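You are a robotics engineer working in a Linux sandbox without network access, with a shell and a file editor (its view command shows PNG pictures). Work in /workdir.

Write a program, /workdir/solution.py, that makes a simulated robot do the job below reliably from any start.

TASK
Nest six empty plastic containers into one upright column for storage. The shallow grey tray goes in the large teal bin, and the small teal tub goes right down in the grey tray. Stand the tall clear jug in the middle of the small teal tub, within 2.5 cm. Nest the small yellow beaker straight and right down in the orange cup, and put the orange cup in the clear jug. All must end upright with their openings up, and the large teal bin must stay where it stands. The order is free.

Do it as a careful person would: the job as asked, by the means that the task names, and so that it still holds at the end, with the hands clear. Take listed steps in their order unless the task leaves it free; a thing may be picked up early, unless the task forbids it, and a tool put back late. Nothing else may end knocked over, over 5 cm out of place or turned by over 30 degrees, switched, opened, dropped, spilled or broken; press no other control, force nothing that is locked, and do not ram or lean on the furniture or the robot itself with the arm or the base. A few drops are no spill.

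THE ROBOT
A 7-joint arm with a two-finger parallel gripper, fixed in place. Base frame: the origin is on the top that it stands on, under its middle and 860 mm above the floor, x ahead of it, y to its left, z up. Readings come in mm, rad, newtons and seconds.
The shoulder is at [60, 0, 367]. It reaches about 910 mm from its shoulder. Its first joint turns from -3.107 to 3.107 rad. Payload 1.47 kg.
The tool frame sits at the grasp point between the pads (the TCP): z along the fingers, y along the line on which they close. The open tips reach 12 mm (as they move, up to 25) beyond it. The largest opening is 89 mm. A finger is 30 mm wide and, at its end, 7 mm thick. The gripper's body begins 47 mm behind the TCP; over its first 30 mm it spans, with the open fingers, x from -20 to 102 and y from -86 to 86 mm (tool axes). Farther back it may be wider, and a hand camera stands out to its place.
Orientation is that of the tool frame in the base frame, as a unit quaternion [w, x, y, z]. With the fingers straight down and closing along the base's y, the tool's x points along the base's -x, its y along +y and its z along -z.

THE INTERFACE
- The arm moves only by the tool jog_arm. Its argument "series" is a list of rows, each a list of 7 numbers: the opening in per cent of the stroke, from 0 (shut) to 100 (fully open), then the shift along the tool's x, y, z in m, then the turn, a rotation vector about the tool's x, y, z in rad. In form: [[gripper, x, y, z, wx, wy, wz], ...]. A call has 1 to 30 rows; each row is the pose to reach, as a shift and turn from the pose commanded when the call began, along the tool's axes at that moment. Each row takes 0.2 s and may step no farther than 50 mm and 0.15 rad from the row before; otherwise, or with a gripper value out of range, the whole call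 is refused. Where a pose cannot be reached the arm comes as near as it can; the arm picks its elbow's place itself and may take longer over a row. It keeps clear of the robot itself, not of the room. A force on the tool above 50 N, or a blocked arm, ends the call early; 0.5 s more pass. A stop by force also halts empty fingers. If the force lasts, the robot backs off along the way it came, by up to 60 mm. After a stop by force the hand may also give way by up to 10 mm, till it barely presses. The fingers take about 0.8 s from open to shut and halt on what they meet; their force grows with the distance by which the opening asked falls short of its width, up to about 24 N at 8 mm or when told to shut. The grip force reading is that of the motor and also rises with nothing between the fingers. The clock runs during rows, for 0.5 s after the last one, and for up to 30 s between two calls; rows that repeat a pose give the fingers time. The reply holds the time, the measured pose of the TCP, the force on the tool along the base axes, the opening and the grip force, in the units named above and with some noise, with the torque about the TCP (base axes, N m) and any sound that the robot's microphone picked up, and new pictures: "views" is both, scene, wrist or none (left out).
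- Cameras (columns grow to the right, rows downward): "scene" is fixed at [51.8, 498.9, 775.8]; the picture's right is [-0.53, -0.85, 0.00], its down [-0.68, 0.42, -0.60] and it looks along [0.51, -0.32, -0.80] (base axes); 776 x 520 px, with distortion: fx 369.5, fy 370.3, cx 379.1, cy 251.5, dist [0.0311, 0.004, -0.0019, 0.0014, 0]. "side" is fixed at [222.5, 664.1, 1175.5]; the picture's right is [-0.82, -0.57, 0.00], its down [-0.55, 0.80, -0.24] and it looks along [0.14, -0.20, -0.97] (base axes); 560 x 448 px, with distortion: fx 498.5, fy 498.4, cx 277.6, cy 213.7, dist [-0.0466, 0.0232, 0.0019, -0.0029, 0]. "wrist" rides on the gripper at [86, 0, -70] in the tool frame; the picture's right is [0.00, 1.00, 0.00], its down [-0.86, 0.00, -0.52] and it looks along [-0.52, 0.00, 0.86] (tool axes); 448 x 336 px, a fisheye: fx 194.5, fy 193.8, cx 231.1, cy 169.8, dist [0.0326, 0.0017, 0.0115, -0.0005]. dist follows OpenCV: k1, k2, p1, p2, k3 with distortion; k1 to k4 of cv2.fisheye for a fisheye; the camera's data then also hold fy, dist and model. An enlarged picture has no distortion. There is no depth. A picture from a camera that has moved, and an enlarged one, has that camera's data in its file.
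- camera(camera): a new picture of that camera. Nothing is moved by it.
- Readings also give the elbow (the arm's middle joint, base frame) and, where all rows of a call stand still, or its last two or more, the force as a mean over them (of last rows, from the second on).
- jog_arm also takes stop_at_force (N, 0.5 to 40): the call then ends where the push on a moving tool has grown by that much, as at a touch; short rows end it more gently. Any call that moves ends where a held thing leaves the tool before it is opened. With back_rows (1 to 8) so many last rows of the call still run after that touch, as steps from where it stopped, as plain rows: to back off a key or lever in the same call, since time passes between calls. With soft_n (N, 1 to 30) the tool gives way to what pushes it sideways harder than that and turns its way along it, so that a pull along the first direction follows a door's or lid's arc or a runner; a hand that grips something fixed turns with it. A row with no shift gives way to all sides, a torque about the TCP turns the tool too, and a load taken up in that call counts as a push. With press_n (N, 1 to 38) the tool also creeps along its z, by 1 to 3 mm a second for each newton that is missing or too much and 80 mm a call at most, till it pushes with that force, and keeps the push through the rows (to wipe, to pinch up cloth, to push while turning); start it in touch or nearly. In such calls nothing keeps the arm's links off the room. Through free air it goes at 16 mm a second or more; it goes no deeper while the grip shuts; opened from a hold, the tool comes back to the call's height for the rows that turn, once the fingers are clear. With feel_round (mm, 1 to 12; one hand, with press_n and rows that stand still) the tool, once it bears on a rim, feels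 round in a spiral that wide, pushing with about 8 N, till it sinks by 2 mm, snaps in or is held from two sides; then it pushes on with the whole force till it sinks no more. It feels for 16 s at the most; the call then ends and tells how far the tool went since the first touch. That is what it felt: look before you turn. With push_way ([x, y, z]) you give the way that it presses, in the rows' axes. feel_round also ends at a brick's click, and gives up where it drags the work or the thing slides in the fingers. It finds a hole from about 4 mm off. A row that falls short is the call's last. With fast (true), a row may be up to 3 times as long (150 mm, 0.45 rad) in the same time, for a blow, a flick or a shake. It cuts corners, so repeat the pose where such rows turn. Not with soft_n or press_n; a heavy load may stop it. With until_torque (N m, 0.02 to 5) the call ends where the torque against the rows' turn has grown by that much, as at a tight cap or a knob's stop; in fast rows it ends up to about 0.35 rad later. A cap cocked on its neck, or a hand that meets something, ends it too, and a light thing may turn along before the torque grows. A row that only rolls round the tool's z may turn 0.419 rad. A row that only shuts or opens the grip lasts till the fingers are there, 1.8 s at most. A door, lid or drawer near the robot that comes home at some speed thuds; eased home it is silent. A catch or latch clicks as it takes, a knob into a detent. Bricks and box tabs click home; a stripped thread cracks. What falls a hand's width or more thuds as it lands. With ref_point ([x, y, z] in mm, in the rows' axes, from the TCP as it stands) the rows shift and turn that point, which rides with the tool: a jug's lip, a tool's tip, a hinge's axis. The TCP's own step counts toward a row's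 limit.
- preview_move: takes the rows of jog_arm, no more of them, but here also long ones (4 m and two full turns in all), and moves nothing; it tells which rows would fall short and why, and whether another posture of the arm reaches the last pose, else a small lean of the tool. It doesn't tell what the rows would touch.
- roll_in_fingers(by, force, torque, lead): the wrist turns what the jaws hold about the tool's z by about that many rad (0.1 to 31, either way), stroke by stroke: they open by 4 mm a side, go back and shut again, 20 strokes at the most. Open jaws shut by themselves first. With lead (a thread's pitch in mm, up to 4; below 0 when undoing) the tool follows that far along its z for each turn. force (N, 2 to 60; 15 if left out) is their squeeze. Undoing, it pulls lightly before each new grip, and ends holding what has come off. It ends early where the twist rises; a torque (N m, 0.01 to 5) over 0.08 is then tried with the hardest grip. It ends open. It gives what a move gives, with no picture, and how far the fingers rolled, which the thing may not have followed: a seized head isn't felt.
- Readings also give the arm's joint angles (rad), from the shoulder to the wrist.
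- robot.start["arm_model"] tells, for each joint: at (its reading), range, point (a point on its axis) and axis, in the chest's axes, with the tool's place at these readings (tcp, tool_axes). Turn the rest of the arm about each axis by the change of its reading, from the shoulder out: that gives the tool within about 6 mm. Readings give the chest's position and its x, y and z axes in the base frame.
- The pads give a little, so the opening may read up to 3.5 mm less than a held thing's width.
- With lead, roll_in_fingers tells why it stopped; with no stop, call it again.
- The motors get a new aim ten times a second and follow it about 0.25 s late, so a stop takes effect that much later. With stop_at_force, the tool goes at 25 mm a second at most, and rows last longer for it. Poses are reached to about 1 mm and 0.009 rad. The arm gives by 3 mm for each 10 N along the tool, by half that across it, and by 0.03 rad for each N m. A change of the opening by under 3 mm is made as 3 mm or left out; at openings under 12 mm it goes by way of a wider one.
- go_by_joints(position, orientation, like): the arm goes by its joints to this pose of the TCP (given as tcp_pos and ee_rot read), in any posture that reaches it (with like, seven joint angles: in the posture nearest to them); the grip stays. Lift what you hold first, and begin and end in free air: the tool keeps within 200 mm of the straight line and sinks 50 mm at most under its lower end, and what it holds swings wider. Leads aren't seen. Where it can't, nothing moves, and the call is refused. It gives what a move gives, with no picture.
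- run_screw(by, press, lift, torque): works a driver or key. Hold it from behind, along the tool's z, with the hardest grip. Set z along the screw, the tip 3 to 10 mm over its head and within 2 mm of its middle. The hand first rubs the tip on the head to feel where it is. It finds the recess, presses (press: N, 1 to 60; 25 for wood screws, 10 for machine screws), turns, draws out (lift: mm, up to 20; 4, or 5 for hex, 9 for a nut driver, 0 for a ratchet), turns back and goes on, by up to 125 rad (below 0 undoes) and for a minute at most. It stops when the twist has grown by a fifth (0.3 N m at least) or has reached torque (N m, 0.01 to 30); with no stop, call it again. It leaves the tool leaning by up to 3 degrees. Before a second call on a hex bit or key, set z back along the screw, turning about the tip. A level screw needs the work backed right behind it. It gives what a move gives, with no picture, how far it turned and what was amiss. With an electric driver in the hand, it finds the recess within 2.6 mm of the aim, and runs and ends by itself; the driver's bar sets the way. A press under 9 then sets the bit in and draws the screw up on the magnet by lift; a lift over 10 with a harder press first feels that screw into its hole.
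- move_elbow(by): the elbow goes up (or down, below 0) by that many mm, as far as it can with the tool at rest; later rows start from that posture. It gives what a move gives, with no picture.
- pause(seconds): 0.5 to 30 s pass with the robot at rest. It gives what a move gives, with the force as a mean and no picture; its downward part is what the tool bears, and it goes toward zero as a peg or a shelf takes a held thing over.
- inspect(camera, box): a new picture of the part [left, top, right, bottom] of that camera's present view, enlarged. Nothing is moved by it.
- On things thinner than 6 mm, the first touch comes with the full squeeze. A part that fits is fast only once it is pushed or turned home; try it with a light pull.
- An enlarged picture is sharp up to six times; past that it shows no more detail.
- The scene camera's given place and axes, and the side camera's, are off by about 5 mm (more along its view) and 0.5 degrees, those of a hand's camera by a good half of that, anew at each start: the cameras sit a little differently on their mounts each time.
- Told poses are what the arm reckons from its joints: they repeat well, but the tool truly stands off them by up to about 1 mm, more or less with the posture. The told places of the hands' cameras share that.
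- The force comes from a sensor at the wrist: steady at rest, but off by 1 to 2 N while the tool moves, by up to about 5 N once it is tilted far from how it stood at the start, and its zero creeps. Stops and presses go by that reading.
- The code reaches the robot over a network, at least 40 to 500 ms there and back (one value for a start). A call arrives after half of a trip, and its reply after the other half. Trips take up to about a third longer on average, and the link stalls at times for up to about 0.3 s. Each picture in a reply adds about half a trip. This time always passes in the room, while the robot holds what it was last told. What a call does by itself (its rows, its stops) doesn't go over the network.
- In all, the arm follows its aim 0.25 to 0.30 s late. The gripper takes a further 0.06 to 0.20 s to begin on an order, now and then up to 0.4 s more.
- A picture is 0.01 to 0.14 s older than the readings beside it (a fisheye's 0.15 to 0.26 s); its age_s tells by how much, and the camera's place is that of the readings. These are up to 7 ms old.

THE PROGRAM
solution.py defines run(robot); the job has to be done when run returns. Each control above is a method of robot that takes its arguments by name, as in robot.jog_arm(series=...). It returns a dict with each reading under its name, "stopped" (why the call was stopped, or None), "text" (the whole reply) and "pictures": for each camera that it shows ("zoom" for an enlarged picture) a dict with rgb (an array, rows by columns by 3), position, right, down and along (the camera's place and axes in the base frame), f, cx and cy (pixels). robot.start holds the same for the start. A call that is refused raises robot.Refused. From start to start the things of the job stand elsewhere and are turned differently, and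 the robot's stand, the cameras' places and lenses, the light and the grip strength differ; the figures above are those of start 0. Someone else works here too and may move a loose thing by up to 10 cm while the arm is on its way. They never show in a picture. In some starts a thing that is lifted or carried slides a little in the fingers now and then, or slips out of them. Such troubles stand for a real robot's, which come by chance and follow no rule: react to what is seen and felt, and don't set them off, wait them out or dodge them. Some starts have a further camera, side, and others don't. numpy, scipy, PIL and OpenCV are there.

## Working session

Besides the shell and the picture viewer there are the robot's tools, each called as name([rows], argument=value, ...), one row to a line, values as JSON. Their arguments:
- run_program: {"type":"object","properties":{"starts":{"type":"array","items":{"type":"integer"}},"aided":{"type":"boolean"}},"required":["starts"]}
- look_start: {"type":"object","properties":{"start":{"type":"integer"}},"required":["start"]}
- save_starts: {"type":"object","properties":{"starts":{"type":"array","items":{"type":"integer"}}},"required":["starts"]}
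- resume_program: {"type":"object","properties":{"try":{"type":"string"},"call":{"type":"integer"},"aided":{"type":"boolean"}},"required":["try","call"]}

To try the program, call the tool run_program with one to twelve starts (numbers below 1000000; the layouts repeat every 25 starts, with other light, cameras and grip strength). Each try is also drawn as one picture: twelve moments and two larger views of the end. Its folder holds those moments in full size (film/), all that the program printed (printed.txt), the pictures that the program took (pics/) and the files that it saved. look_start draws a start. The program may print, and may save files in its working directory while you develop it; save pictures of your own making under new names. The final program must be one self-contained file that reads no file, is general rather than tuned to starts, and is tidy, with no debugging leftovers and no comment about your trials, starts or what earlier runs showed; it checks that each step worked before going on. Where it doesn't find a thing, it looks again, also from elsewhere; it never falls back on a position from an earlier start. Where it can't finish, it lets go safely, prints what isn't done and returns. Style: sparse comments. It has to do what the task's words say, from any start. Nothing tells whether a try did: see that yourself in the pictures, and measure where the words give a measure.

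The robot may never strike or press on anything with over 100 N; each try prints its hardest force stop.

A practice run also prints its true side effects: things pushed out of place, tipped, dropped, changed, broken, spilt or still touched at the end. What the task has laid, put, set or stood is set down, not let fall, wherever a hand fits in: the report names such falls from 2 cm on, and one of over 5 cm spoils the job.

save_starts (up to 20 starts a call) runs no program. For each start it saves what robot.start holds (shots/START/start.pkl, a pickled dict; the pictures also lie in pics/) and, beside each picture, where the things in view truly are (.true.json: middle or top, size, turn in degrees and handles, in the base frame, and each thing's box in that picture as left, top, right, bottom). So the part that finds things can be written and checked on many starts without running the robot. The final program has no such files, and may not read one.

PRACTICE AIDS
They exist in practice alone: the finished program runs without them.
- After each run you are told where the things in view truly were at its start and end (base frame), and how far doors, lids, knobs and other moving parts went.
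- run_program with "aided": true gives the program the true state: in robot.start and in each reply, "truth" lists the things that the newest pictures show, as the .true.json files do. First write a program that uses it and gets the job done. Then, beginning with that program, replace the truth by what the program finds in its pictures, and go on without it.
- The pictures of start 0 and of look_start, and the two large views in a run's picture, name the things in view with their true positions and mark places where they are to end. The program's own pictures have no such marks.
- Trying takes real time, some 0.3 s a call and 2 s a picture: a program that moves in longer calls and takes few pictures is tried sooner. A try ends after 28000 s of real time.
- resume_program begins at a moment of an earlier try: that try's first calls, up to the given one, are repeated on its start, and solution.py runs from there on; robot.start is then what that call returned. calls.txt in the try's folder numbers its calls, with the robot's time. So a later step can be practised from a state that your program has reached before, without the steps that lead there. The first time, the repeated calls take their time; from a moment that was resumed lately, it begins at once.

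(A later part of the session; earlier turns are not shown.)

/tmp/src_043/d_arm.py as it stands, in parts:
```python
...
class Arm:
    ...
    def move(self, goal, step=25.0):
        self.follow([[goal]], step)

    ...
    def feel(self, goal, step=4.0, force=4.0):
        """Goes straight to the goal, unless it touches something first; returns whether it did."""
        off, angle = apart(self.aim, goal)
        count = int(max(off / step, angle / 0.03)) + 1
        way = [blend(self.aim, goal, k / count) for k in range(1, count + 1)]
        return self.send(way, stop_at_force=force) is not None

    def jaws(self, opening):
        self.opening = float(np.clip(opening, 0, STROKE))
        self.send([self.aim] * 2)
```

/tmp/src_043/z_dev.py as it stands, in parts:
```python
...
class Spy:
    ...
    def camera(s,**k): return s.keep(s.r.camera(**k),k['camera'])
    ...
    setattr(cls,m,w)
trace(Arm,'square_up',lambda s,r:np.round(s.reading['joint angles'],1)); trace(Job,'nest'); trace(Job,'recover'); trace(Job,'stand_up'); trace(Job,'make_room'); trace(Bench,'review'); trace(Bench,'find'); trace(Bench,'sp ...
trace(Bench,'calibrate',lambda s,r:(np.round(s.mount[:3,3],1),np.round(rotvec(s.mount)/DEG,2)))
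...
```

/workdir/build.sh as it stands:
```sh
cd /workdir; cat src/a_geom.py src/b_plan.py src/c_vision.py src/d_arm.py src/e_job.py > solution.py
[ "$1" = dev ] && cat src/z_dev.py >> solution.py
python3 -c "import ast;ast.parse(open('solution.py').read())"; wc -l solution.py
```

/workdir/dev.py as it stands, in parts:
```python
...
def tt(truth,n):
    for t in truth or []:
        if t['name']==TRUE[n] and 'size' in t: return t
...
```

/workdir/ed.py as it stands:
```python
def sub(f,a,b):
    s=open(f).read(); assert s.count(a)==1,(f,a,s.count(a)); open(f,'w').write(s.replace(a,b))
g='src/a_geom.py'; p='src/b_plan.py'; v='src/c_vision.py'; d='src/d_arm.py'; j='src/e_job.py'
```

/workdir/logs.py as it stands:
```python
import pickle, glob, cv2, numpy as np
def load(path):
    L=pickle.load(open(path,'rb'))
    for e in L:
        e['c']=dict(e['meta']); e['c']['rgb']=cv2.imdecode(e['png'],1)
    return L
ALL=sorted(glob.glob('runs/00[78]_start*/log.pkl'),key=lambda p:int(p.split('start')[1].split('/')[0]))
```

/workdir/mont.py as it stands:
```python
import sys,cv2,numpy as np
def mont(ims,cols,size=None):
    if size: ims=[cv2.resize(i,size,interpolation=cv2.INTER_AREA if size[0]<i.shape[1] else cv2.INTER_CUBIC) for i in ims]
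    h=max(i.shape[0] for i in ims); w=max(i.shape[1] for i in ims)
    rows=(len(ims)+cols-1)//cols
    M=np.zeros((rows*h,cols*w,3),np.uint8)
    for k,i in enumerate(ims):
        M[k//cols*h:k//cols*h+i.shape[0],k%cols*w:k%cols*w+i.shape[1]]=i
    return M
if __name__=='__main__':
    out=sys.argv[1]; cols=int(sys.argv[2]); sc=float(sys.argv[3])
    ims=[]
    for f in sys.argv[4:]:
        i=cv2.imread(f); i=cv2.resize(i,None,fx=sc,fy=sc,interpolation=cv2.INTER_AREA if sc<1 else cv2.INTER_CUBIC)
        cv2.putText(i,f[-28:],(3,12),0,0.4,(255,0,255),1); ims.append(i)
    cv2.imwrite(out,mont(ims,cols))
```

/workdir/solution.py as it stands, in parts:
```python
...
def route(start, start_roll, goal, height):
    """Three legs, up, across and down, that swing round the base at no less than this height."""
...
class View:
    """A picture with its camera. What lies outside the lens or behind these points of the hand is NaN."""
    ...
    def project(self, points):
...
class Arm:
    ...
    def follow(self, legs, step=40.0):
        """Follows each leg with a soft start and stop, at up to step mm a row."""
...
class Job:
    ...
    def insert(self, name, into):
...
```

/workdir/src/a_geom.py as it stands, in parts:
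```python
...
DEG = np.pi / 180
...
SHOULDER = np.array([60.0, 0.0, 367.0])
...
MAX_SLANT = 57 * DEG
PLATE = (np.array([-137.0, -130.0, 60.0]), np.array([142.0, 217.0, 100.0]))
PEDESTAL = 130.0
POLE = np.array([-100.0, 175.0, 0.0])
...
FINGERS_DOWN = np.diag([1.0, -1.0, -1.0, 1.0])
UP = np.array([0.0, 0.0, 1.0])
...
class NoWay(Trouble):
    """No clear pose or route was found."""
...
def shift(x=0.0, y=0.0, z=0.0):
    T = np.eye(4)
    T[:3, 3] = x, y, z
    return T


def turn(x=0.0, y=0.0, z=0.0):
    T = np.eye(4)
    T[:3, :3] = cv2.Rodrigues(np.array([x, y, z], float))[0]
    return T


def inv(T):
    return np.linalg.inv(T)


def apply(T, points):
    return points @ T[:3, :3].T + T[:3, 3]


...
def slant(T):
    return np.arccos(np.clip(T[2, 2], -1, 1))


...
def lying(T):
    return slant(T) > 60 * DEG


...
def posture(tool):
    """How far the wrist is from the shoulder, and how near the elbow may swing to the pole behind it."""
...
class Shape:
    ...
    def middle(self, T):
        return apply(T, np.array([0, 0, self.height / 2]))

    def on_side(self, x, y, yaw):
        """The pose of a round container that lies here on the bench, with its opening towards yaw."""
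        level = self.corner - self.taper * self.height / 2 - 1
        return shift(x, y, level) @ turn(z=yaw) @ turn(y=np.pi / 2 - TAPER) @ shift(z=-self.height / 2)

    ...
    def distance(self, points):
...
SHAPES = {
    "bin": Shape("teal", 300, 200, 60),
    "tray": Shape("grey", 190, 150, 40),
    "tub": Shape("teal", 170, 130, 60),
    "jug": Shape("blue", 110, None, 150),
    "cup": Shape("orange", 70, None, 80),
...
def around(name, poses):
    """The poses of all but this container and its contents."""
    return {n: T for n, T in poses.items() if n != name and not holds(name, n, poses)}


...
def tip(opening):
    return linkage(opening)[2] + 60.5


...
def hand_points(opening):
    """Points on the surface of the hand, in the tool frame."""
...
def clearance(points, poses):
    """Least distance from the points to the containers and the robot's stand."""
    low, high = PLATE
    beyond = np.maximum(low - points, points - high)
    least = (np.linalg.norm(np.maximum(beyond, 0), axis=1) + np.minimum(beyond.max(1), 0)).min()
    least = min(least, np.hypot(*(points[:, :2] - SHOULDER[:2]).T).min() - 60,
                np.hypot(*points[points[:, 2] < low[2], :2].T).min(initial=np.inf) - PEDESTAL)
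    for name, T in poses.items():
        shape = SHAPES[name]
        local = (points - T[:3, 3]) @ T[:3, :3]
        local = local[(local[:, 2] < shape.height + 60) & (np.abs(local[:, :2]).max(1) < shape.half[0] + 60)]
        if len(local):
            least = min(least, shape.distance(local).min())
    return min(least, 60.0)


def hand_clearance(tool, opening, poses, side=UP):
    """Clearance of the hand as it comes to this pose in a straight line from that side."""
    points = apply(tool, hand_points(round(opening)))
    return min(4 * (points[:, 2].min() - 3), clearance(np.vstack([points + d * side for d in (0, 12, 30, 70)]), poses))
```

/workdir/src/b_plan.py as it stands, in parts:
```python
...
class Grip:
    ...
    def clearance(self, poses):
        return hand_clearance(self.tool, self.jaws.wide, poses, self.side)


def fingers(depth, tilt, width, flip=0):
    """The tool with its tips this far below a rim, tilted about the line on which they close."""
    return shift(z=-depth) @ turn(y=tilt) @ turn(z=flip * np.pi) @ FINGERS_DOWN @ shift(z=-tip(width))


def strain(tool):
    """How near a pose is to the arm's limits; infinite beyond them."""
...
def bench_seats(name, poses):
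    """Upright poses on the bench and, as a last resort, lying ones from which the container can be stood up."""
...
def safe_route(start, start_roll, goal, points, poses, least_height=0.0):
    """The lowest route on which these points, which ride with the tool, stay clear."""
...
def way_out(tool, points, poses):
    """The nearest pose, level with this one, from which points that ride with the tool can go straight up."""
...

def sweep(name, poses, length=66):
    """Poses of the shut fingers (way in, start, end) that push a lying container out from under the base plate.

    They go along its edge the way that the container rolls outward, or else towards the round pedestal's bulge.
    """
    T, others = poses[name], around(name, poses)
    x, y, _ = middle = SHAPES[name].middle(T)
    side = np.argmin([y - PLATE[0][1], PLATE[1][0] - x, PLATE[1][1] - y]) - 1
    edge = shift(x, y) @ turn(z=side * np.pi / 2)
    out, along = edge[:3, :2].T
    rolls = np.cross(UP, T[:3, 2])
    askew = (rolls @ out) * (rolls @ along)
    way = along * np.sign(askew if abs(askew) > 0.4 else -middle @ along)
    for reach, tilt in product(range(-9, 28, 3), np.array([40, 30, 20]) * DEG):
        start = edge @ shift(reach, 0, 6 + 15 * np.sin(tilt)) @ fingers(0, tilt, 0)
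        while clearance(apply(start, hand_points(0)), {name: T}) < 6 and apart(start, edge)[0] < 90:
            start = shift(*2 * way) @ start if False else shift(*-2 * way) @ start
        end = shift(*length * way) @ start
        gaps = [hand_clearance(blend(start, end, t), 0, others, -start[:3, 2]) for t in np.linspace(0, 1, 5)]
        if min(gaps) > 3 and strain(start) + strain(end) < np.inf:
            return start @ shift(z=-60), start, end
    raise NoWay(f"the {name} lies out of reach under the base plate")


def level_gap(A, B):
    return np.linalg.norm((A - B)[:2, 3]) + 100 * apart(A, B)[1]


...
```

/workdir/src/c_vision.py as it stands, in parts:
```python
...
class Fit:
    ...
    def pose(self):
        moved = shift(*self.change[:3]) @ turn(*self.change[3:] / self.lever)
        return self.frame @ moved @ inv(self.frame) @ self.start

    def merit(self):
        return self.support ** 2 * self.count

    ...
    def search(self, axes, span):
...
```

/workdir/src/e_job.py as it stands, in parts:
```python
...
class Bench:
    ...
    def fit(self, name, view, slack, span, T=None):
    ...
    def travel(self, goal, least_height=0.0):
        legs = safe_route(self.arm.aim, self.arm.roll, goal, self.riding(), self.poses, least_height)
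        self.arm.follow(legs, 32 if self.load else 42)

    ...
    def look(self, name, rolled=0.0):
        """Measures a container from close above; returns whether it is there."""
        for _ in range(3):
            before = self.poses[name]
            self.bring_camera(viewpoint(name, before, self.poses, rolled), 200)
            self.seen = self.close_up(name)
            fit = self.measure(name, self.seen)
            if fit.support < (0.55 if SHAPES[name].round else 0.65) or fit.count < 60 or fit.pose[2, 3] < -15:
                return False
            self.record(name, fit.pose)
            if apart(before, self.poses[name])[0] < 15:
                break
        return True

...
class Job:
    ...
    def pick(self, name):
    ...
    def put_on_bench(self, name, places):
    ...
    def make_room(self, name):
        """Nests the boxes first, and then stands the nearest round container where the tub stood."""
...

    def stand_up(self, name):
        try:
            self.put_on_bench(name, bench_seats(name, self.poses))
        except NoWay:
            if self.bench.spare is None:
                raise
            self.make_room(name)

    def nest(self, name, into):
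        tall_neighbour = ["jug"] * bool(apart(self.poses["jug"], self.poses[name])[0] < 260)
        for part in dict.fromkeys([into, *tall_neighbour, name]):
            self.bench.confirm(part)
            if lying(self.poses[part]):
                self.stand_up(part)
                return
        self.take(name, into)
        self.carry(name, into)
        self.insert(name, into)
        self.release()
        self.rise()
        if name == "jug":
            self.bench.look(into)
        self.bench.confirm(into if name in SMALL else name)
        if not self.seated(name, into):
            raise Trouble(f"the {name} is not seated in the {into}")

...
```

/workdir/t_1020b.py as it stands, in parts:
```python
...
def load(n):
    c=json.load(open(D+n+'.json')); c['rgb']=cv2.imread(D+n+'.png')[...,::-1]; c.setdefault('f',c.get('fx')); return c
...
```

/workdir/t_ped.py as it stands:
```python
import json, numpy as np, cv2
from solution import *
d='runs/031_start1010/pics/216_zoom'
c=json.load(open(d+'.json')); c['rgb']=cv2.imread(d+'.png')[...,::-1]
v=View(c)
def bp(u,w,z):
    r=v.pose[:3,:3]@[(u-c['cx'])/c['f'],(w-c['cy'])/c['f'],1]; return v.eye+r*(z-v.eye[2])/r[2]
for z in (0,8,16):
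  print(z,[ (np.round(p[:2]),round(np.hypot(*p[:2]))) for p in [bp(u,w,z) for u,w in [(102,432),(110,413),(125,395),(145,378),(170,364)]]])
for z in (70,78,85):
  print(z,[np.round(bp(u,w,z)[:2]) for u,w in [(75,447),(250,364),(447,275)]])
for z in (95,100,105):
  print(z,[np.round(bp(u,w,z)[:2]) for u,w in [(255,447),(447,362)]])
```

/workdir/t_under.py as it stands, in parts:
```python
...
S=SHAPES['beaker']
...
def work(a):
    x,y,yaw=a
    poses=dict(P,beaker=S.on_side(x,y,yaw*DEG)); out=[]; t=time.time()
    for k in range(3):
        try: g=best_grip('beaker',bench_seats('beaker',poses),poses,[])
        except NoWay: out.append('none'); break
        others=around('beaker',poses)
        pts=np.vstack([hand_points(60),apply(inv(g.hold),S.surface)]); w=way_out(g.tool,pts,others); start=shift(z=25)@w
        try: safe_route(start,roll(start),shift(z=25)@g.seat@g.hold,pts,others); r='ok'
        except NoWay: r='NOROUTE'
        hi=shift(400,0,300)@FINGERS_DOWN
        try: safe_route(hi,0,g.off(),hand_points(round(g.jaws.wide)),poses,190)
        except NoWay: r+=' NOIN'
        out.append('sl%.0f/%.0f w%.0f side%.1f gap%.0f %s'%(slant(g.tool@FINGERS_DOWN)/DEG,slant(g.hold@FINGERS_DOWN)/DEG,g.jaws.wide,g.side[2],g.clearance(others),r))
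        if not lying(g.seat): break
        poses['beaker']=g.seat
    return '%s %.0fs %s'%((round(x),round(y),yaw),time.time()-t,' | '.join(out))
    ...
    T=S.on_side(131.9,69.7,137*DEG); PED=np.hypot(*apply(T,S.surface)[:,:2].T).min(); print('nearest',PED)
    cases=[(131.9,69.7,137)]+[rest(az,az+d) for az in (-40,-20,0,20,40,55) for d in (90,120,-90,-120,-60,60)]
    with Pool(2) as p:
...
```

```bash
cd /workdir && python3 - <<'E'
from ed import *
s=open(p).read()
a=s.index('def sweep('); b=s.index('def level_gap(')
s=s[:a]+'''def sweep(name, poses):
    """The ends of a stroke of the shut fingers that pushes a lying container out from under the base plate.

    It goes along the plate's edge, the way that the container rolls outward or else to the round pedestal's bulge.
    """
    shape, T, others = SHAPES[name], poses[name], around(name, poses)
    x, y, _ = shape.middle(T)
    side = np.argmin([y - PLATE[0][1], PLATE[1][0] - x, PLATE[1][1] - y]) - 1
    edge = shift(x, y) @ turn(z=side * np.pi / 2)
    outward, along = np.cross(UP, T[:3, 2]) @ edge[:3, :2]
    way = edge[:3, 1] * np.sign(outward * along if abs(outward * along) > 0.4 else -shape.middle(T) @ edge[:3, 1])
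    for reach, tilt in product(range(-9, 34, 3), np.array([40, 30, 20]) * DEG):
        blade = edge @ shift(reach, 0, 6 + 15 * np.sin(tilt)) @ fingers(0, tilt, 0)
        line = [shift(*d * way) @ blade for d in range(-90, 91, 3)]
        free = np.argmax([shape.distance(apply(inv(T) @ tool, hand_points(0))).min() < 4 for tool in line])
        stroke = line[free - 1:free + 22]
        if free and all(strain(tool) < np.inf and hand_clearance(tool, 0, others, -blade[:3, 2]) > 3
                        for tool in stroke[::2]):
            return stroke[0], stroke[-1]
    raise NoWay(f"the {name} lies out of reach under the base plate")


'''+s[b:]
open(p,'w').write(s)
sub(j,'''    def stand_up(self, name):
        try:
            self.put_on_bench(name, bench_seats(name, self.poses))
        except NoWay:
            if self.bench.spare is None:
                raise
            self.make_room(name)
''','''    def sweep_out(self, name):
        arm, (start, end) = self.arm, sweep(name, self.poses)
        arm.jaws(0)
        self.bench.travel(start @ shift(z=-70), 190)
        if not arm.feel(start, 5):
            arm.feel(end, 4, 8)
        arm.move(arm.aim @ shift(z=-70), 12)
        arm.move(shift(z=120) @ arm.aim)

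    def stand_up(self, name):
        try:
            self.put_on_bench(name, bench_seats(name, self.poses))
        except NoWay:
            if clearance(apply(self.poses[name], SHAPES[name].surface), {}) < 10:
                self.sweep_out(name)
            elif self.bench.spare is not None:
                self.make_room(name)
            else:
                raise
''')
E
sh build.sh; python3 - <<'E'
s=open('t_under.py').read()
s=s.replace("""except NoWay: out.append('none'); break""","""except NoWay:
            try:
                a,b=sweep('beaker',poses); r=''
                try: safe_route(shift(400,0,300)@FINGERS_DOWN,0,a@shift(z=-70),hand_points(0),poses,190)
                except NoWay: r='NOIN'
                out.append('sweep %s -> %s tilt %.0f wd %.0f %s'%(np.round(apply(a,np.array([0,0,tip(0)]))),np.round(apply(b,np.array([0,0,tip(0)]))),slant(a@FINGERS_DOWN)/DEG,posture(a)[0],r))
            except NoWay: out.append('none')
            break""").replace("(-40,-20,0,20,40,55)","(-90,-70,-40,-30,-20,0,30)").replace("(90,120,-90,-120,-60,60)","(90,120,60)")
open('t_under.py','w').write(s)
E
OMP_NUM_THREADS=1 OPENBLAS_NUM_THREADS=1 python3 t_under.py
```

```text
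1444 solution.py
nearest 111.99181806826086
(132, 70, 137) 2s sweep [147.  16.  16.] -> [147.  82.  16.] tilt 40 wd 224 
(0, -141, 0) 4s sl30/90 w88 side0.9 gap10 ok | sl42/45 w74 side1.0 gap33 ok
(0, -155, 30) 4s sl45/90 w88 side0.7 gap5 ok | sl42/45 w74 side1.0 gap26 ok
(0, -151, -30) 4s sl45/90 w88 side0.7 gap1 ok | sl42/45 w74 side1.0 gap25 ok
(48, -132, 20) 1s sweep [ 108. -141.   16.] -> [  42. -141.   16.] tilt 40 wd 278 
(53, -146, 50) 1s sweep [  -7. -146.   16.] -> [  59. -146.   16.] tilt 40 wd 284 
(52, -142, -10) 4s sl45/90 w88 side1.0 gap1 ok | sl42/45 w74 side1.0 gap19 ok
(108, -91, 50) 2s sweep [135. -61.  16.] -> [ 135. -127.   16.] tilt 40 wd 219 
(119, -100, 80) 1s sweep [ 131. -157.   16.] -> [131. -91.  16.] tilt 40 wd 249 
(116, -97, 20) 1s sweep [ 131. -139.   16.] -> [131. -73.  16.] tilt 40 wd 241 
(122, -70, 60) 1s sweep [143. -34.  16.] -> [ 143. -100.   16.] tilt 40 wd 222 
(134, -77, 90) 4s sl45/90 w88 side0.7 gap2 ok | sl32/55 w74 side1.0 gap38 ok
(131, -75, 30) 1s sweep [146. -15.  16.] -> [146. -81.  16.] tilt 40 wd 223 
(132, -48, 70) 1s sweep [ 141. -108.   16.] -> [141. -42.  16.] tilt 40 wd 238 
(146, -53, 100) 4s sl45/90 w88 side0.7 gap3 ok | sl42/45 w74 side1.0 gap31 ok
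(142, -52, 40) 2s sweep [145.  11.  16.] -> [145. -55.  16.] tilt 40 wd 222 
(141, 0, 90) 4s sl45/90 w88 side0.7 gap6 ok | sl32/55 w74 side1.0 gap17 ok
(155, 0, 120) 1s sweep [146. -60.  16.] -> [146.   6.  16.] tilt 40 wd 229 
(151, 0, 60) 1s sweep [145.  63.  16.] -> [145.  -3.  16.] tilt 40 wd 229 
(122, 70, 120) 2s sweep [146.  25.  16.] -> [146.  91.  16.] tilt 40 wd 224 
(134, 77, 150) 2s sweep [146.  20.  16.] -> [146.  86.  16.] tilt 40 wd 224 
(131, 75, 90) 1s sweep [134. 130.  16.] -> [134.  63.  16.] tilt 40 wd 240 
```

```bash
cd /workdir && python3 - <<'E'
import re,glob,numpy as np
rows=[]
for f in sorted(glob.glob('runs/0[234]*/say.txt')):
    G={}
    for l in open(f):
        m=re.search(r'fit #(\d+) look (beaker|cup) s([\d.]+) n(\d+) \[.*?\] \[(.*?)\] y\S+ t([\d.]+)(?:\s+TRUE \[(.*?)\] y\S+ t(\d+))?',l)
        if m: G.setdefault(m[1],[]).append(m)
    for k,ms in G.items():
        m=max(ms,key=lambda m:float(m[3])**2*int(m[4]))
        if float(m[6])>60 and float(m[3])>.5:
            e=np.linalg.norm(np.array(m[5].split(),float)-np.array(m[7].split(','),float)) if m[7] else -1
            rows.append((float(m[3]),int(m[4]),round(e),f[5:-8],k,m[2]))
rows.sort(); print(len(rows)); print(*rows[:16],sep='\n')
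E
```

```text
414
(0.7, 152, 1, '023_start85', '41', 'beaker')
(0.71, 152, 2, '036_start1010', '10', 'beaker')
(0.72, 152, 0, '023_start85', '218', 'beaker')
(0.72, 152, 1, '023_start85', '100', 'beaker')
(0.72, 152, 1, '023_start85', '108', 'beaker')
(0.72, 152, 1, '023_start85', '114', 'beaker')
(0.72, 152, 1, '023_start85', '154', 'beaker')
(0.72, 152, 1, '023_start85', '188', 'beaker')
(0.72, 152, 1, '023_start85', '242', 'beaker')
(0.72, 152, 1, '023_start85', '244', 'beaker')
(0.72, 152, 1, '038_start306', '32', 'beaker')
(0.72, 152, 2, '032_start1010', '10', 'beaker')
(0.72, 152, 2, '036_start1010', '9', 'beaker')
(0.72, 152, 3, '026_start85', '8', 'beaker')
(0.73, 152, 0, '023_start85', '202', 'beaker')
(0.73, 152, 1, '023_start85', '116', 'beaker')
```

```bash
cd /workdir && python3 - <<'E'
from ed import *
sub(j,'''            if fit.support < (0.55 if SHAPES[name].round else 0.65) or fit.count < 60 or fit.pose[2, 3] < -15:
                return False
''','''            sure = fit.merit() > 45 if lying(fit.pose) else fit.support > (0.55 if SHAPES[name].round else 0.65)
            if not sure or fit.count < 60 or fit.pose[2, 3] < -15:
                return False
''')
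E
sed -i "s/trace(Job,'make_room');/trace(Job,'make_room'); trace(Job,'sweep_out');/" src/z_dev.py; sh build.sh dev
```

```text
1513 solution.py
```

resume_program(try="043_start1039", call=42, aided=true)

```text
start 1039: the program ran to its end; ended at 249 s after 80 calls; force stops 0; side effects: small beaker tipped; picture: runs/044_start1039/film.png
truly, at the start (base frame, mm): lotion tray middle [905.0, -61.0, 20.0], turned -48.0 degrees; room caddy middle [700.0, 200.0, 30.0], turned 180.0 degrees; capsule tub middle [572.0, -86.0, 30.0], turned -87.0 degrees; litre jug middle [420.0, 60.0, 75.0], turned 180.0 degrees; small beaker middle [271.0, 39.0, 35.0], turned -172.0 degrees; measuring cup middle [412.0, -122.0, 40.0], turned -177.0 degrees
truly, at the end (base frame, mm): lotion tray middle [905.0, -61.0, 20.0], turned -48.0 degrees; room caddy middle [700.0, 200.0, 30.0], turned 180.0 degrees; capsule tub middle [572.0, -86.0, 30.0], turned -87.0 degrees; litre jug middle [420.0, 60.0, 75.0], turned 180.0 degrees; small beaker middle [110.0, 117.0, 27.0], turned 44.0 degrees; measuring cup middle [412.0, -122.0, 40.0], turned -177.0 degrees
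truly, parts that move: table scale tare button slides from 0 (shut) to 2 (open) mm: -0 at the start, -0 to -0 on the way, -0 at the end; snap press lever turns from 0 (shut) to 20 (open) degrees: -0 at the start, -0 to -0 on the way, -0 at the end
Stopped: not found: beaker.
Not done: the beaker is not seated in the cup.
Not done: the cup is not seated in the jug.
Not done: the tray is not seated in the bin.
Not done: the tub is not seated in the tray.
Not done: the jug is not seated in the tub.
```

```bash
cd /workdir && grep -n "stand_up\|sweep\|stop:\|RAISED\|SHORT\|find" runs/044_start1039/say.txt | cut -c1-200; python3 - <<'E'
from dev import *
L=load('runs/044_start1039/log.pkl')
ims=[]
for i,e in enumerate(L):
    t=tt(e['truth'],'beaker')
    if 'beaker' in e['tag']: print(i,e['tag'],round(e['time']),t and t['centre']); ims.append(cv2.resize(e['c']['rgb'][...,::-1].copy(),(260,260)))
cv2.imwrite('v/a.png',np.hstack(ims[:6]))
E
```

```text
1:  85 find
35: 145 stand_up beaker
36: 145 sweep_out beaker
56: 173 find ['beaker']
216: 243   RAISED in find Lost('not found: beaker')
217: 243   RAISED in nest Lost('not found: beaker')
8 look beaker 118 [131.0, 69.0, 27.0]
9 look beaker 122 [131.0, 69.0, 27.0]
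14 look beaker 145 [131.0, 69.0, 27.0]
16 look beaker 173 [110.0, 117.0, 27.0]
20 look beaker 188 [110.0, 117.0, 27.0]
21 look beaker 191 [110.0, 117.0, 27.0]
22 look beaker 194 [110.0, 117.0, 27.0]
26 look beaker 210 [110.0, 117.0, 27.0]
27 look beaker 214 [110.0, 117.0, 27.0]
28 look beaker 218 [110.0, 117.0, 27.0]
32 look beaker 236 [110.0, 117.0, 27.0]
33 look beaker 240 [110.0, 117.0, 27.0]
34 look beaker 243 [110.0, 117.0, 27.0]
```

View /workdir/v/a.png

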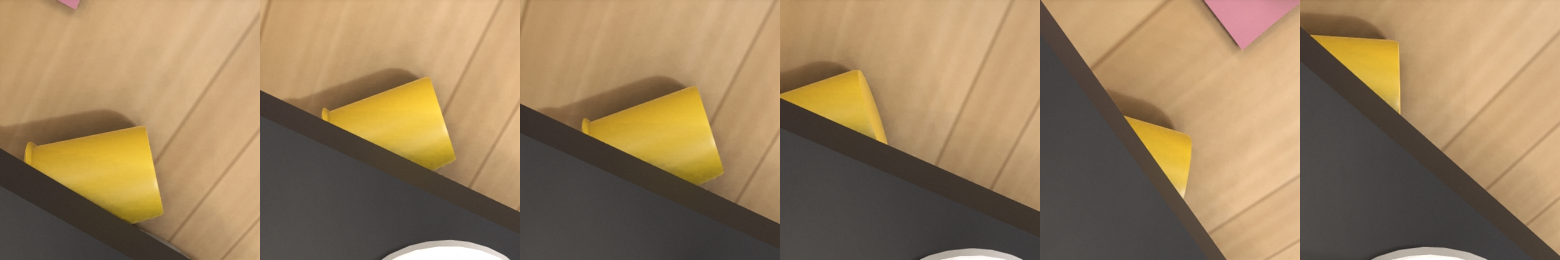

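```bash
cd /workdir && sh build.sh && cat >> solution.py <<'E'


def run(robot):
    arm = Arm(robot)
    arm.jaws(0)
    for y, z in ((-20, 40), (-20, 90)):
        goal = shift(185, y, z) @ fingers(0, 40 * DEG, 0)
        arm.follow(route(arm.aim, arm.roll, goal, 200), 30)
        robot.camera(camera="wrist")
E
```

```text
1445 solution.py
```

resume_program(try="043_start1039", call=42)

```text
start 1039: the program ran to its end; ended at 99 s after 5 calls; force stops 0; side effects: small beaker tipped; picture: runs/045_start1039/film.png
truly, at the start (base frame, mm): lotion tray middle [905.0, -61.0, 20.0], turned -48.0 degrees; room caddy middle [700.0, 200.0, 30.0], turned 180.0 degrees; capsule tub middle [572.0, -86.0, 30.0], turned -87.0 degrees; litre jug middle [420.0, 60.0, 75.0], turned 180.0 degrees; small beaker middle [271.0, 39.0, 35.0], turned -172.0 degrees; measuring cup middle [412.0, -122.0, 40.0], turned -177.0 degrees
truly, at the end (base frame, mm): lotion tray middle [905.0, -61.0, 20.0], turned -48.0 degrees; room caddy middle [700.0, 200.0, 30.0], turned 180.0 degrees; capsule tub middle [572.0, -86.0, 30.0], turned -87.0 degrees; litre jug middle [420.0, 60.0, 75.0], turned 180.0 degrees; small beaker middle [131.0, 69.0, 27.0], turned 48.0 degrees; measuring cup middle [412.0, -122.0, 40.0], turned -177.0 degrees; face cloth middle [288.0, 227.0, 3.0], its own corners [[381.0, 337.0, 3.0], [184.0, 322.0, 3.0], [198.0, 124.0, 3.0], [395.0, 139.0, 3.0]], 100% lying open; duster middle [-52.0, 188.0, 1.0], its own corners [[48.0, 267.0, 1.0], [-127.0, 289.0, 1.0], [-150.0, 112.0, 1.0], [26.0, 91.0, 1.0]], 100% lying open; open wax tin middle [480.0, 230.0, 7.0], turned 180.0 degrees; snap stud middle [129.0, 354.0, 7.0],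 turned 3.0 degrees; snap stud middle [72.0, 353.0, 7.0], turned 4.0 degrees; stud tray middle [100.0, 370.0, 8.0], turned 0.0 degrees; snap stud middle [129.0, 386.0, 7.0], turned 3.0 degrees; snap stud middle [102.0, 385.0, 7.0], turned 0.0 degrees; snap stud middle [72.0, 386.0, 7.0], turned 1.0 degrees
```

```bash
cd /workdir && sh build.sh && cat > t_ped2.py <<'E'
import json,glob, numpy as np, cv2
from solution import *
ims=[]
for f in sorted(glob.glob('runs/045_start1039/pics/*_wrist.png'))[-2:]:
    c=json.load(open(f[:-3]+'json')); c['rgb']=cv2.imread(f)[...,::-1]; c.setdefault('f',c.get('fx')); v=View(c); print(f,v.eye)
    im=cv2.resize(cv2.imread(f),None,fx=3,fy=3,interpolation=cv2.INTER_CUBIC); im=np.uint8(255*(im/255)**.7)
    a=np.arange(-60,61,3)*DEG
    for r,z,col in ((125,0,(0,0,255)),(125,12,(0,255,0)),(100,24,(255,0,0))):
        for q in v.project(np.c_[r*np.cos(a),r*np.sin(a),z+0*a]): cv2.circle(im,tuple(np.int32(q*3+1).tolist()),1,col,-1)
    for z in (60,100):
        for q in v.project(np.array([[142,y,z] for y in range(-130,218,10)],float)): cv2.circle(im,tuple(np.int32(q*3+1).tolist()),1,(0,255,255),-1)
    ims.append(im[220:720,100:1250])
cv2.imwrite('v/a.png',np.vstack(ims))
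E
python3 t_ped2.py
```

```text
1445 solution.py
runs/045_start1039/pics/059_wrist.png [311.5 -20.6  56.6]
runs/045_start1039/pics/062_wrist.png [311.1 -20.3 106.5]
```

View /workdir/v/a.png

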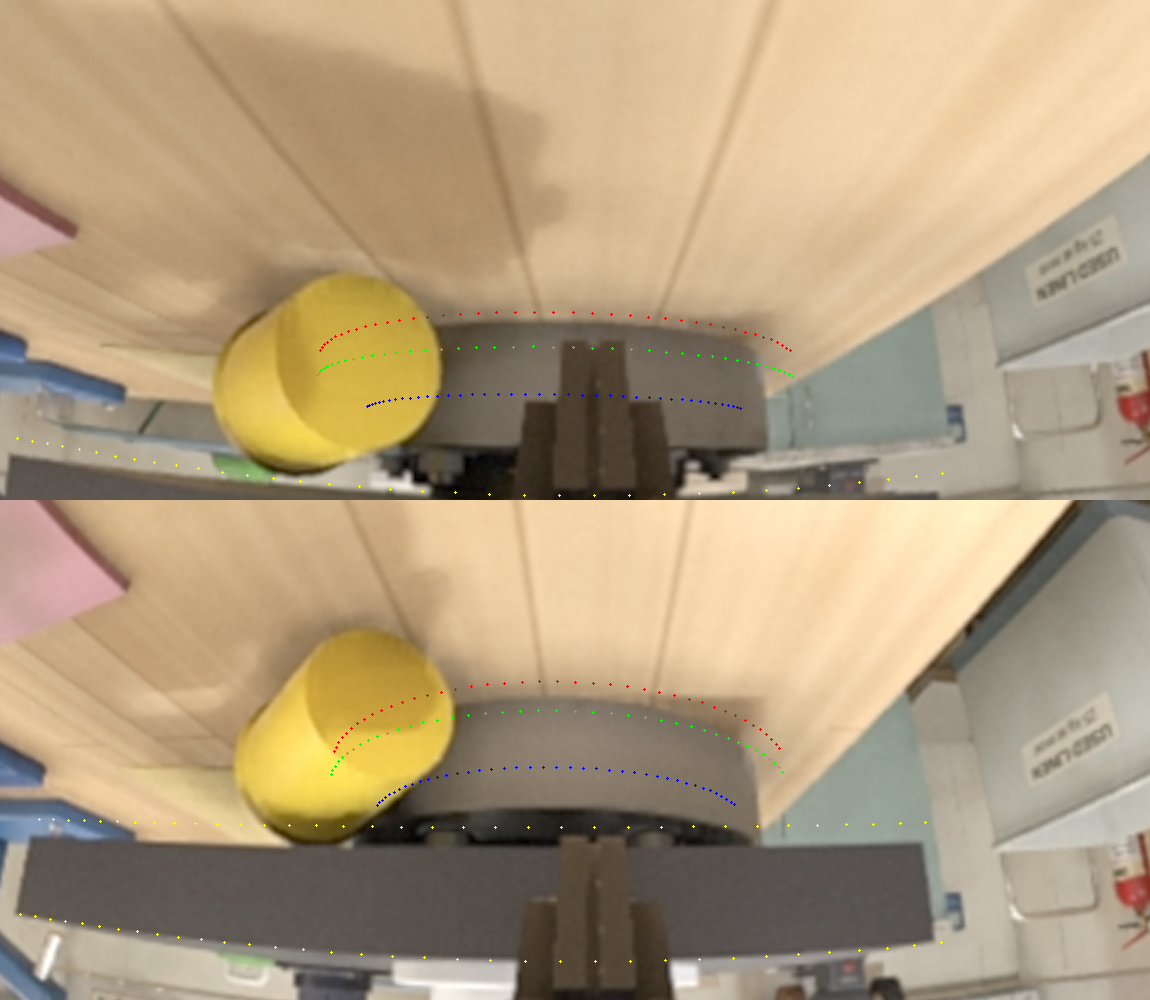

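```bash
cd /workdir && python3 t_ped.py; cat > t_ped3.py <<'E'
import json,glob, numpy as np, cv2
from solution import *
from scipy.optimize import least_squares
def view(f):
    c=json.load(open(f[:-3]+'json')); c['rgb']=cv2.imread(f)[...,::-1]; c.setdefault('f',c.get('fx')); return View(c)
def bp(v,u,w,fix,val):
    def P(q): return np.insert(q,fix,val)
    r=least_squares(lambda q:v.project(P(q)[None])[0]-[(u+100-1)/3,(w+220-1)/3],[100,0] if fix==2 else [0,50]); return P(r.x)
v=view('runs/045_start1039/pics/062_wrist.png')
for u,w in ((460,704),(540,697),(620,702),(700,722),(745,750)):
    p=bp(v,u,w-500,2,0); print('foot',np.round(p),round(np.hypot(*p[:2])))
for u,w in ((30,838),(500,843),(700,844),(922,843),(500,960),(932,940)): print('plate',np.round(bp(v,u,w-500,0,142)))
E
python3 t_ped3.py
```

```text
0 [(array([93., 61.]), 111), (array([102.,  47.]), 112), (array([107.,  32.]), 112), (array([111.,  16.]), 112), (array([111.,  -1.]), 111)]
8 [(array([99., 55.]), 113), (array([108.,  41.]), 115), (array([113.,  26.]), 116), (array([116.,  10.]), 117), (array([117.,  -5.]), 117)]
16 [(array([105.,  48.]), 115), (array([113.,  35.]), 119), (array([119.,  20.]), 120), (array([122.,   5.]), 122), (array([122., -10.]), 123)]
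70 [array([145.,  18.]), array([145., -64.]), array([ 142., -130.])]
78 [array([152.,  10.]), array([151., -68.]), array([ 149., -130.])]
85 [array([157.,   4.]), array([156., -71.]), array([ 154., -130.])]
95 [array([132., -58.]), array([ 134., -124.])]
100 [array([137., -61.]), array([ 139., -124.])]
105 [array([142., -64.]), array([ 144., -124.])]
foot [109.  33.   0.] 114
foot [113.   1.   0.] 113
foot [109. -30.   0.] 113
foot [ 91. -64.   0.] 111
foot [ 61. -91.   0.] 110
plate [142. 214.  68.]
plate [142.   8.  65.]
plate [142. -52.  65.]
plate [ 142. -127.   67.]
plate [142.   7. 100.]
plate [ 142. -127.   99.]
```

```bash
cd /workdir && python3 - <<'E'
from ed import *
sub(g,"PEDESTAL = 130.0","PEDESTAL = 113.0")
sub(g,"np.array([-137.0, -130.0, 60.0])","np.array([-137.0, -130.0, 64.0])")
s=open(p).read()
a=s.index('def sweep('); b=s.index('def level_gap(')
s=s[:a]+'''def sweep(name, poses):
    """Poses of the shut fingers that rake a lying container out from under the base plate.

    They come along the plate's edge to the side on which it sticks out farther, and draw that side outward.
    """
    shape, T, others = SHAPES[name], poses[name], around(name, poses)
    x, y, _ = shape.middle(T)
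    side = np.argmin([y - PLATE[0][1], PLATE[1][0] - x, PLATE[1][1] - y]) - 1
    edge = shift(x, y) @ turn(z=side * np.pi / 2)
    surface = apply(inv(edge) @ T, shape.surface)
    corner = max((surface[pick(surface[:, 1])] for pick in (np.argmin, np.argmax)), key=lambda point: point[0])
    out, way = edge[:3, 0], -np.sign(corner[1]) * edge[:3, 1]
    for reach, tilt in product(range(-15, 6, 2), np.array([40, 30]) * DEG):
        blade = edge @ shift(corner[0] + reach, corner[1], 5 + 15 * np.sin(tilt)) @ fingers(0, tilt, 0)
        stroke = [shift(*a * way + b * out) @ blade for a, b in ((-18, 0), (-8, 0), (12, 12), (45, 50))]
        if all(strain(tool) < np.inf and hand_clearance(tool, 0, others, -blade[:3, 2]) > 3 for tool in stroke):
            return stroke
    raise NoWay(f"the {name} lies out of reach under the base plate")


'''+s[b:]
open(p,'w').write(s)
sub(j,'''        arm, (start, end) = self.arm, sweep(name, self.poses)
        arm.jaws(0)
        self.bench.travel(start @ shift(z=-70), 190)
        if not arm.feel(start, 5):
            arm.feel(end, 4, 8)
''','''        arm, stroke = self.arm, sweep(name, self.poses)
        arm.jaws(0)
        self.bench.travel(stroke[0] @ shift(z=-70), 190)
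        for tool in stroke:
            if arm.feel(tool, 4, 6):
                break
''')
E
sh build.sh; sed -i "s/a,b=sweep('beaker',poses)/a,_,_,b=sweep('beaker',poses)/" t_under.py; OMP_NUM_THREADS=1 OPENBLAS_NUM_THREADS=1 python3 t_under.py; sh build.sh dev
```

```text
1444 solution.py
nearest 111.99181806826086
(132, 70, 137) 1s none
(0, -141, 0) 4s sl30/90 w88 side0.9 gap12 ok | sl42/45 w74 side1.0 gap33 ok
(0, -155, 30) 4s sl45/90 w88 side0.7 gap9 ok | sl42/45 w74 side1.0 gap26 ok
(0, -151, -30) 5s sl45/90 w88 side0.7 gap8 ok | sl42/45 w74 side1.0 gap25 ok
(48, -132, 20) 1s sweep [ 109. -132.   15.] -> [  46. -182.   15.] tilt 40 wd 269 
(53, -146, 50) 4s sl38/125 w71 side0.8 gap6 ok | sl32/55 w74 side1.0 gap28 ok
(52, -142, -10) 5s sl45/90 w88 side0.7 gap15 ok | sl42/45 w74 side1.0 gap19 ok
(108, -91, 50) 1s none
(119, -100, 80) 1s sweep [ 125. -157.   12.] -> [175. -94.  12.] tilt 30 wd 206 
(116, -97, 20) 1s sweep [133. -39.  12.] -> [ 183. -102.   12.] tilt 30 wd 168 
(122, -70, 60) 1s sweep [ 124. -132.   15.] -> [174. -69.  15.] tilt 40 wd 234 
(134, -77, 90) 4s sl45/90 w88 side0.7 gap4 ok | sl32/55 w74 side1.0 gap38 ok
(131, -75, 30) 1s sweep [137. -14.  12.] -> [187. -77.  12.] tilt 30 wd 168 
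(132, -48, 70) 1s sweep [ 130. -108.   15.] -> [180. -45.  15.] tilt 40 wd 229 
(146, -53, 100) 4s sl45/90 w88 side0.7 gap6 ok | sl42/45 w74 side1.0 gap31 ok
(142, -52, 40) 1s sweep [136.  12.  15.] -> [186. -51.  15.] tilt 40 wd 215 
(141, 0, 90) 4s sl45/90 w88 side0.7 gap9 ok | sl32/55 w74 side1.0 gap17 ok
(155, 0, 120) 1s none
(151, 0, 60) 1s sweep [141. -61.  12.] -> [191.   2.  12.] tilt 30 wd 179 
(122, 70, 120) 1s none
(134, 77, 150) 4s sl48/135 w71 side0.7 gap2 ok | sl32/55 w74 side1.0 gap34 ok
(131, 75, 90) 4s sl45/90 w88 side0.7 gap2 ok | sl42/45 w74 side1.0 gap20 ok
1512 solution.py
```

resume_program(try="043_start1039", call=42, aided=true)

```text
start 1039: the program ran to its end; ended at 279 s after 98 calls; force stops 0; side effects: small beaker tipped; picture: runs/046_start1039/film.png
truly, at the start (base frame, mm): lotion tray middle [905.0, -61.0, 20.0], turned -48.0 degrees; room caddy middle [700.0, 200.0, 30.0], turned 180.0 degrees; capsule tub middle [572.0, -86.0, 30.0], turned -87.0 degrees; litre jug middle [420.0, 60.0, 75.0], turned 180.0 degrees; small beaker middle [271.0, 39.0, 35.0], turned -172.0 degrees; measuring cup middle [412.0, -122.0, 40.0], turned -177.0 degrees
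truly, at the end (base frame, mm): lotion tray middle [905.0, -61.0, 20.0], turned -48.0 degrees; room caddy middle [700.0, 200.0, 30.0], turned 180.0 degrees; capsule tub middle [572.0, -86.0, 30.0], turned -87.0 degrees; litre jug middle [420.0, 60.0, 75.0], turned 180.0 degrees; small beaker middle [131.0, 69.0, 27.0], turned 48.0 degrees; measuring cup middle [412.0, -122.0, 40.0], turned -177.0 degrees
Trying again: the beaker lies out of reach under the base plate.
Trying again: the beaker lies out of reach under the base plate.
Trying again: the beaker lies out of reach under the base plate.
Stopped: the beaker lies out of reach under the base plate.
Not done: the beaker is not seated in the cup.
Not done: the cup is not seated in the jug.
Not done: the tray is not seated in the bin.
Not done: the tub is not seated in the tray.
Not done: the jug is not seated in the tub.
```

```bash
cd /workdir && sh build.sh && cat > t_sw.py <<'E'
from t_under import *
for c in ((131.9,69.7,137),(155,0,120),(122,70,120),(108,-91,50)):
    T=S.on_side(c[0],c[1],c[2]*DEG); edge=shift(c[0],c[1]); surface=apply(inv(edge)@T,S.surface)
    corner = max((surface[pick(surface[:, 1])] for pick in (np.argmin, np.argmax)), key=lambda point: point[0])
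    out, way = edge[:3, 0], -np.sign(corner[1]) * edge[:3, 1]; print(c,np.round(corner+[c[0],c[1],0]))
    for reach,tilt in product((-13,-7,-1),(40*DEG,30*DEG)):
        blade = edge @ shift(corner[0] + reach, corner[1], 5 + 15 * np.sin(tilt)) @ fingers(0, tilt, 0)
        stroke = [shift(*a * way + b * out) @ blade for a, b in ((-18, 0), (-8, 0), (12, 12), (45, 50))]
        print('  ',reach,round(tilt/DEG),[ '%.0f/%.0f/%.0f/%.0f'%(strain(t),hand_clearance(t,0,{},-blade[:3,2]),hand_clearance(t,0,P,-blade[:3,2]),hand_clearance(t,0,P)) for t in stroke])
E
python3 t_sw.py
```

```text
1444 solution.py
(131.9, 69.7, 137) [140.  27.  28.]
   -13 40 ['0/-5/-5/-15', '0/-3/-3/-15', '0/8/8/-6', '0/8/-3/8']
   -13 30 ['0/-6/-6/-15', '0/-5/-5/-15', '0/8/8/-10', '0/8/-1/8']
   -7 40 ['0/1/1/-9', '0/2/2/-9', '0/8/8/-6', '0/8/-2/8']
   -7 30 ['0/-0/-0/-10', '0/1/1/-10', '0/8/8/-10', '0/8/-2/8']
   -1 40 ['0/7/7/-6', '0/8/8/-6', '0/8/8/-3', '0/8/-3/8']
   -1 30 ['0/6/6/-10', '0/7/7/-10', '0/8/8/-4', '0/8/-3/8']
(155, 0, 120) [163.  45.  32.]
   -13 40 ['0/8/8/-3', '0/8/8/-3', '0/8/2/8', '0/8/-2/8']
   -13 30 ['0/8/8/-5', '0/8/8/-5', '0/8/8/7', '0/8/-1/8']
   -7 40 ['0/8/7/3', '0/8/7/3', '0/8/-2/8', '0/8/-2/8']
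   -7 30 ['0/8/8/1', '0/8/8/1', '0/8/8/8', '0/8/-2/8']
   -1 40 ['0/8/1/8', '0/8/1/8', '0/8/-3/8', '0/8/-3/8']
   -1 30 ['0/8/8/7', '0/8/8/7', '0/8/2/8', '0/8/-3/8']
(122, 70, 120) [130. 115.  32.]
   -13 40 ['0/-1/-1/-15', '0/-1/-1/-15', '0/7/7/-13', '0/8/-2/8']
   -13 30 ['0/-7/-7/-18', '0/-7/-7/-18', '0/1/1/-13', '0/8/8/8']
   -7 40 ['0/3/3/-15', '0/3/3/-15', '0/8/8/-7', '0/8/-3/8']
   -7 30 ['0/-3/-3/-18', '0/-3/-3/-18', '0/5/5/-10', '0/8/2/8']
   -1 40 ['0/7/7/-13', '0/7/7/-13', '0/8/8/-6', '0/8/-2/8']
   -1 30 ['0/1/1/-13', '0/1/1/-13', '0/8/8/-10', '0/8/-2/8']
(108, -91, 50) [108. -45.  32.]
   -13 40 ['0/-29/-29/-29', '0/-24/-24/-24', '0/-7/-7/-18', '0/8/8/-6']
   -13 30 ['inf/-30/-30/-30', '5/-26/-26/-26', '2/-15/-15/-18', '0/8/8/-10']
   -7 40 ['0/-24/-24/-24', '0/-19/-19/-19', '0/-4/-4/-18', '0/8/8/-3']
   -7 30 ['4/-25/-25/-25', '4/-20/-20/-20', '1/-9/-9/-18', '0/8/8/-4']
   -1 40 ['0/-19/-19/-19', '0/-13/-13/-18', '0/-1/-1/-15', '0/8/8/3']
   -1 30 ['3/-21/-21/-21', '2/-15/-15/-18', '0/-6/-6/-18', '0/8/8/2']
```

```bash
cd /workdir && python3 - <<'E'
from ed import *
sub(g,'''    least = min(least, np.hypot(*(points[:, :2] - SHOULDER[:2]).T).min() - 60,
                np.hypot(*points[points[:, 2] < low[2], :2].T).min(initial=np.inf) - PEDESTAL)
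''','''    column, pedestal = np.hypot(*(points - SHOULDER)[:, :2].T) - 60, np.hypot(*points[:, :2].T) - PEDESTAL
    least = min(least, np.where(points[:, 2] < low[2], pedestal, column).min())
''')
sub(p,'''        if all(strain(tool) < np.inf and hand_clearance(tool, 0, others, -blade[:3, 2]) > 3 for tool in stroke):
            return stroke
''','''        if all(strain(tool) < np.inf and clearance(apply(tool, hand_points(0)), others) > 3 for tool in stroke):
            return [way_out(stroke[0], hand_points(0), poses)] + stroke
''')
s=open(j).read()
a=s.index('    def sweep_out('); b=s.index('    def nest(')
s=s[:a]+'''    def rake_out(self, name):
        arm, stroke = self.arm, rake(name, self.poses)
        arm.jaws(0)
        self.bench.travel(shift(z=25) @ stroke[0], 190)
        for tool in stroke:
            if arm.feel(tool, 4, 6):
                break
        arm.move(way_out(arm.aim, hand_points(0), around(name, self.poses)), 12)
        arm.move(shift(z=120) @ arm.aim)

    def stand_up(self, name):
        with suppress(NoWay):
            return self.put_on_bench(name, bench_seats(name, self.poses))
        with suppress(NoWay):
            if clearance(apply(self.poses[name], SHAPES[name].surface), {}) < 12:
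                return self.rake_out(name)
        if self.bench.spare is None:
            raise NoWay(f"the {name} lies where the hand cannot get at it")
        return self.make_room(name)

'''+s[b:]
open(j,'w').write(s)
sub(p,"def sweep(name, poses):","def rake(name, poses):")
E
sed -i "s/sweep_out/rake_out/" src/z_dev.py; sh build.sh; sed -i "s/a,_,_,b=sweep('beaker',poses)/i,a,_,_,b=rake('beaker',poses)/; s/a@shift(z=-70),hand_points(0)/shift(z=25)@i,hand_points(0)/" t_under.py; OMP_NUM_THREADS=1 OPENBLAS_NUM_THREADS=1 python3 t_under.py | grep -v " ok$"; sh build.sh dev
```

```text
1443 solution.py
nearest 111.99181806826086
(132, 70, 137) 2s sweep [129.   9.  15.] -> [179.  72.  15.] tilt 40 wd 208 
(48, -132, 20) 2s sweep [ 109. -132.   15.] -> [  46. -182.   15.] tilt 40 wd 269 
(108, -91, 50) 1s none
(119, -100, 80) 1s sweep [ 123. -157.   15.] -> [173. -94.  15.] tilt 40 wd 244 
(116, -97, 20) 2s sweep [123. -39.  15.] -> [ 173. -102.   15.] tilt 40 wd 206 
(122, -70, 60) 1s sweep [ 116. -132.   15.] -> [166. -69.  15.] tilt 40 wd 227 
(131, -75, 30) 2s sweep [131. -14.  15.] -> [181. -77.  15.] tilt 40 wd 210 
(132, -48, 70) 2s sweep [ 130. -108.   15.] -> [180. -45.  15.] tilt 40 wd 229 
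(142, -52, 40) 2s sweep [134.  12.  15.] -> [184. -51.  15.] tilt 40 wd 213 
(155, 0, 120) 2s sweep [148.  63.  15.] -> [198.   0.  15.] tilt 40 wd 232 
(151, 0, 60) 2s sweep [141. -61.  15.] -> [191.   2.  15.] tilt 40 wd 225 
(122, 70, 120) 2s sweep [116. 134.  15.] -> [166.  71.  15.] tilt 40 wd 227 
1511 solution.py
```

resume_program(try="043_start1039", call=42, aided=true)

```text
start 1039: the program ran to its end; ended at 592 s after 235 calls; force stops 0; side effects: none; picture: runs/047_start1039/film.png
truly, at the start (base frame, mm): lotion tray middle [905.0, -61.0, 20.0], turned -48.0 degrees; room caddy middle [700.0, 200.0, 30.0], turned 180.0 degrees; capsule tub middle [572.0, -86.0, 30.0], turned -87.0 degrees; litre jug middle [420.0, 60.0, 75.0], turned 180.0 degrees; small beaker middle [271.0, 39.0, 35.0], turned -172.0 degrees; measuring cup middle [412.0, -122.0, 40.0], turned -177.0 degrees
truly, at the end (base frame, mm): lotion tray middle [706.0, 200.0, 24.0], turned 0.0 degrees; room caddy middle [700.0, 200.0, 30.0], turned 180.0 degrees; capsule tub middle [699.0, 201.0, 38.0], turned 0.0 degrees; litre jug middle [699.0, 199.0, 87.0], turned -165.0 degrees; small beaker middle [691.0, 207.0, 55.0], turned 3.0 degrees; measuring cup middle [691.0, 207.0, 56.0], turned -129.0 degrees
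truly, parts that move: table scale tare button slides from 0 (shut) to 2 (open) mm: -0 at the start, -0 to -0 on the way, -0 at the end
Trying again: the load slipped out of the fingers.
```

```bash
cd /workdir && cat > t_story.py <<'E'
from dev import *
import re
run=sys.argv[1]
L=pickle.load(open('runs/%s/log.pkl'%run,'rb')); ev=[]; last=None
for e in L:
    t=tt(e['truth'],'beaker')
    if t and 'beaker' in e['tag']:
        s=(tuple(np.int32(t['centre']).tolist()),t['tilt'])
        if s!=last: ev.append((e['time'],'at %s t%d'%s)); last=s
for l in open('runs/%s/say.txt'%run):
    if re.search('rake_out|make_room$|make_room |RAISED in (nest|rake)|SHORT|find |pick beaker|nest cup|TEST',l) or 'stop:' in l and ev and len(sys.argv)>2:
        ev.append((float(l.split()[0])+.6,' '.join(l.split()[1:])[:90]))
ev.sort()
out=[]
for t,s in ev:
    out.append('%d %s'%(t,s))
    if 'nest cup' in s: break
print(run,'; '.join(out))
E
python3 t_story.py 047_start1039
```

```text
047_start1039 118 at (131, 69, 27) t88; 145 rake_out beaker; 177 at (134, 99, 27) t88; 188 pick beaker; 222 at (265, 26, 27) t88; 244 pick beaker; 259 RAISED in nest Trouble('the load slipped out of the fingers'); 291 at (237, -28, 27) t88; 313 pick beaker; 345 at (277, -42, 35) t0; 358 pick beaker; 366 at (276, -42, 61) t0; 371 at (411, -122, 129) t0; 388 nest cup jug
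```

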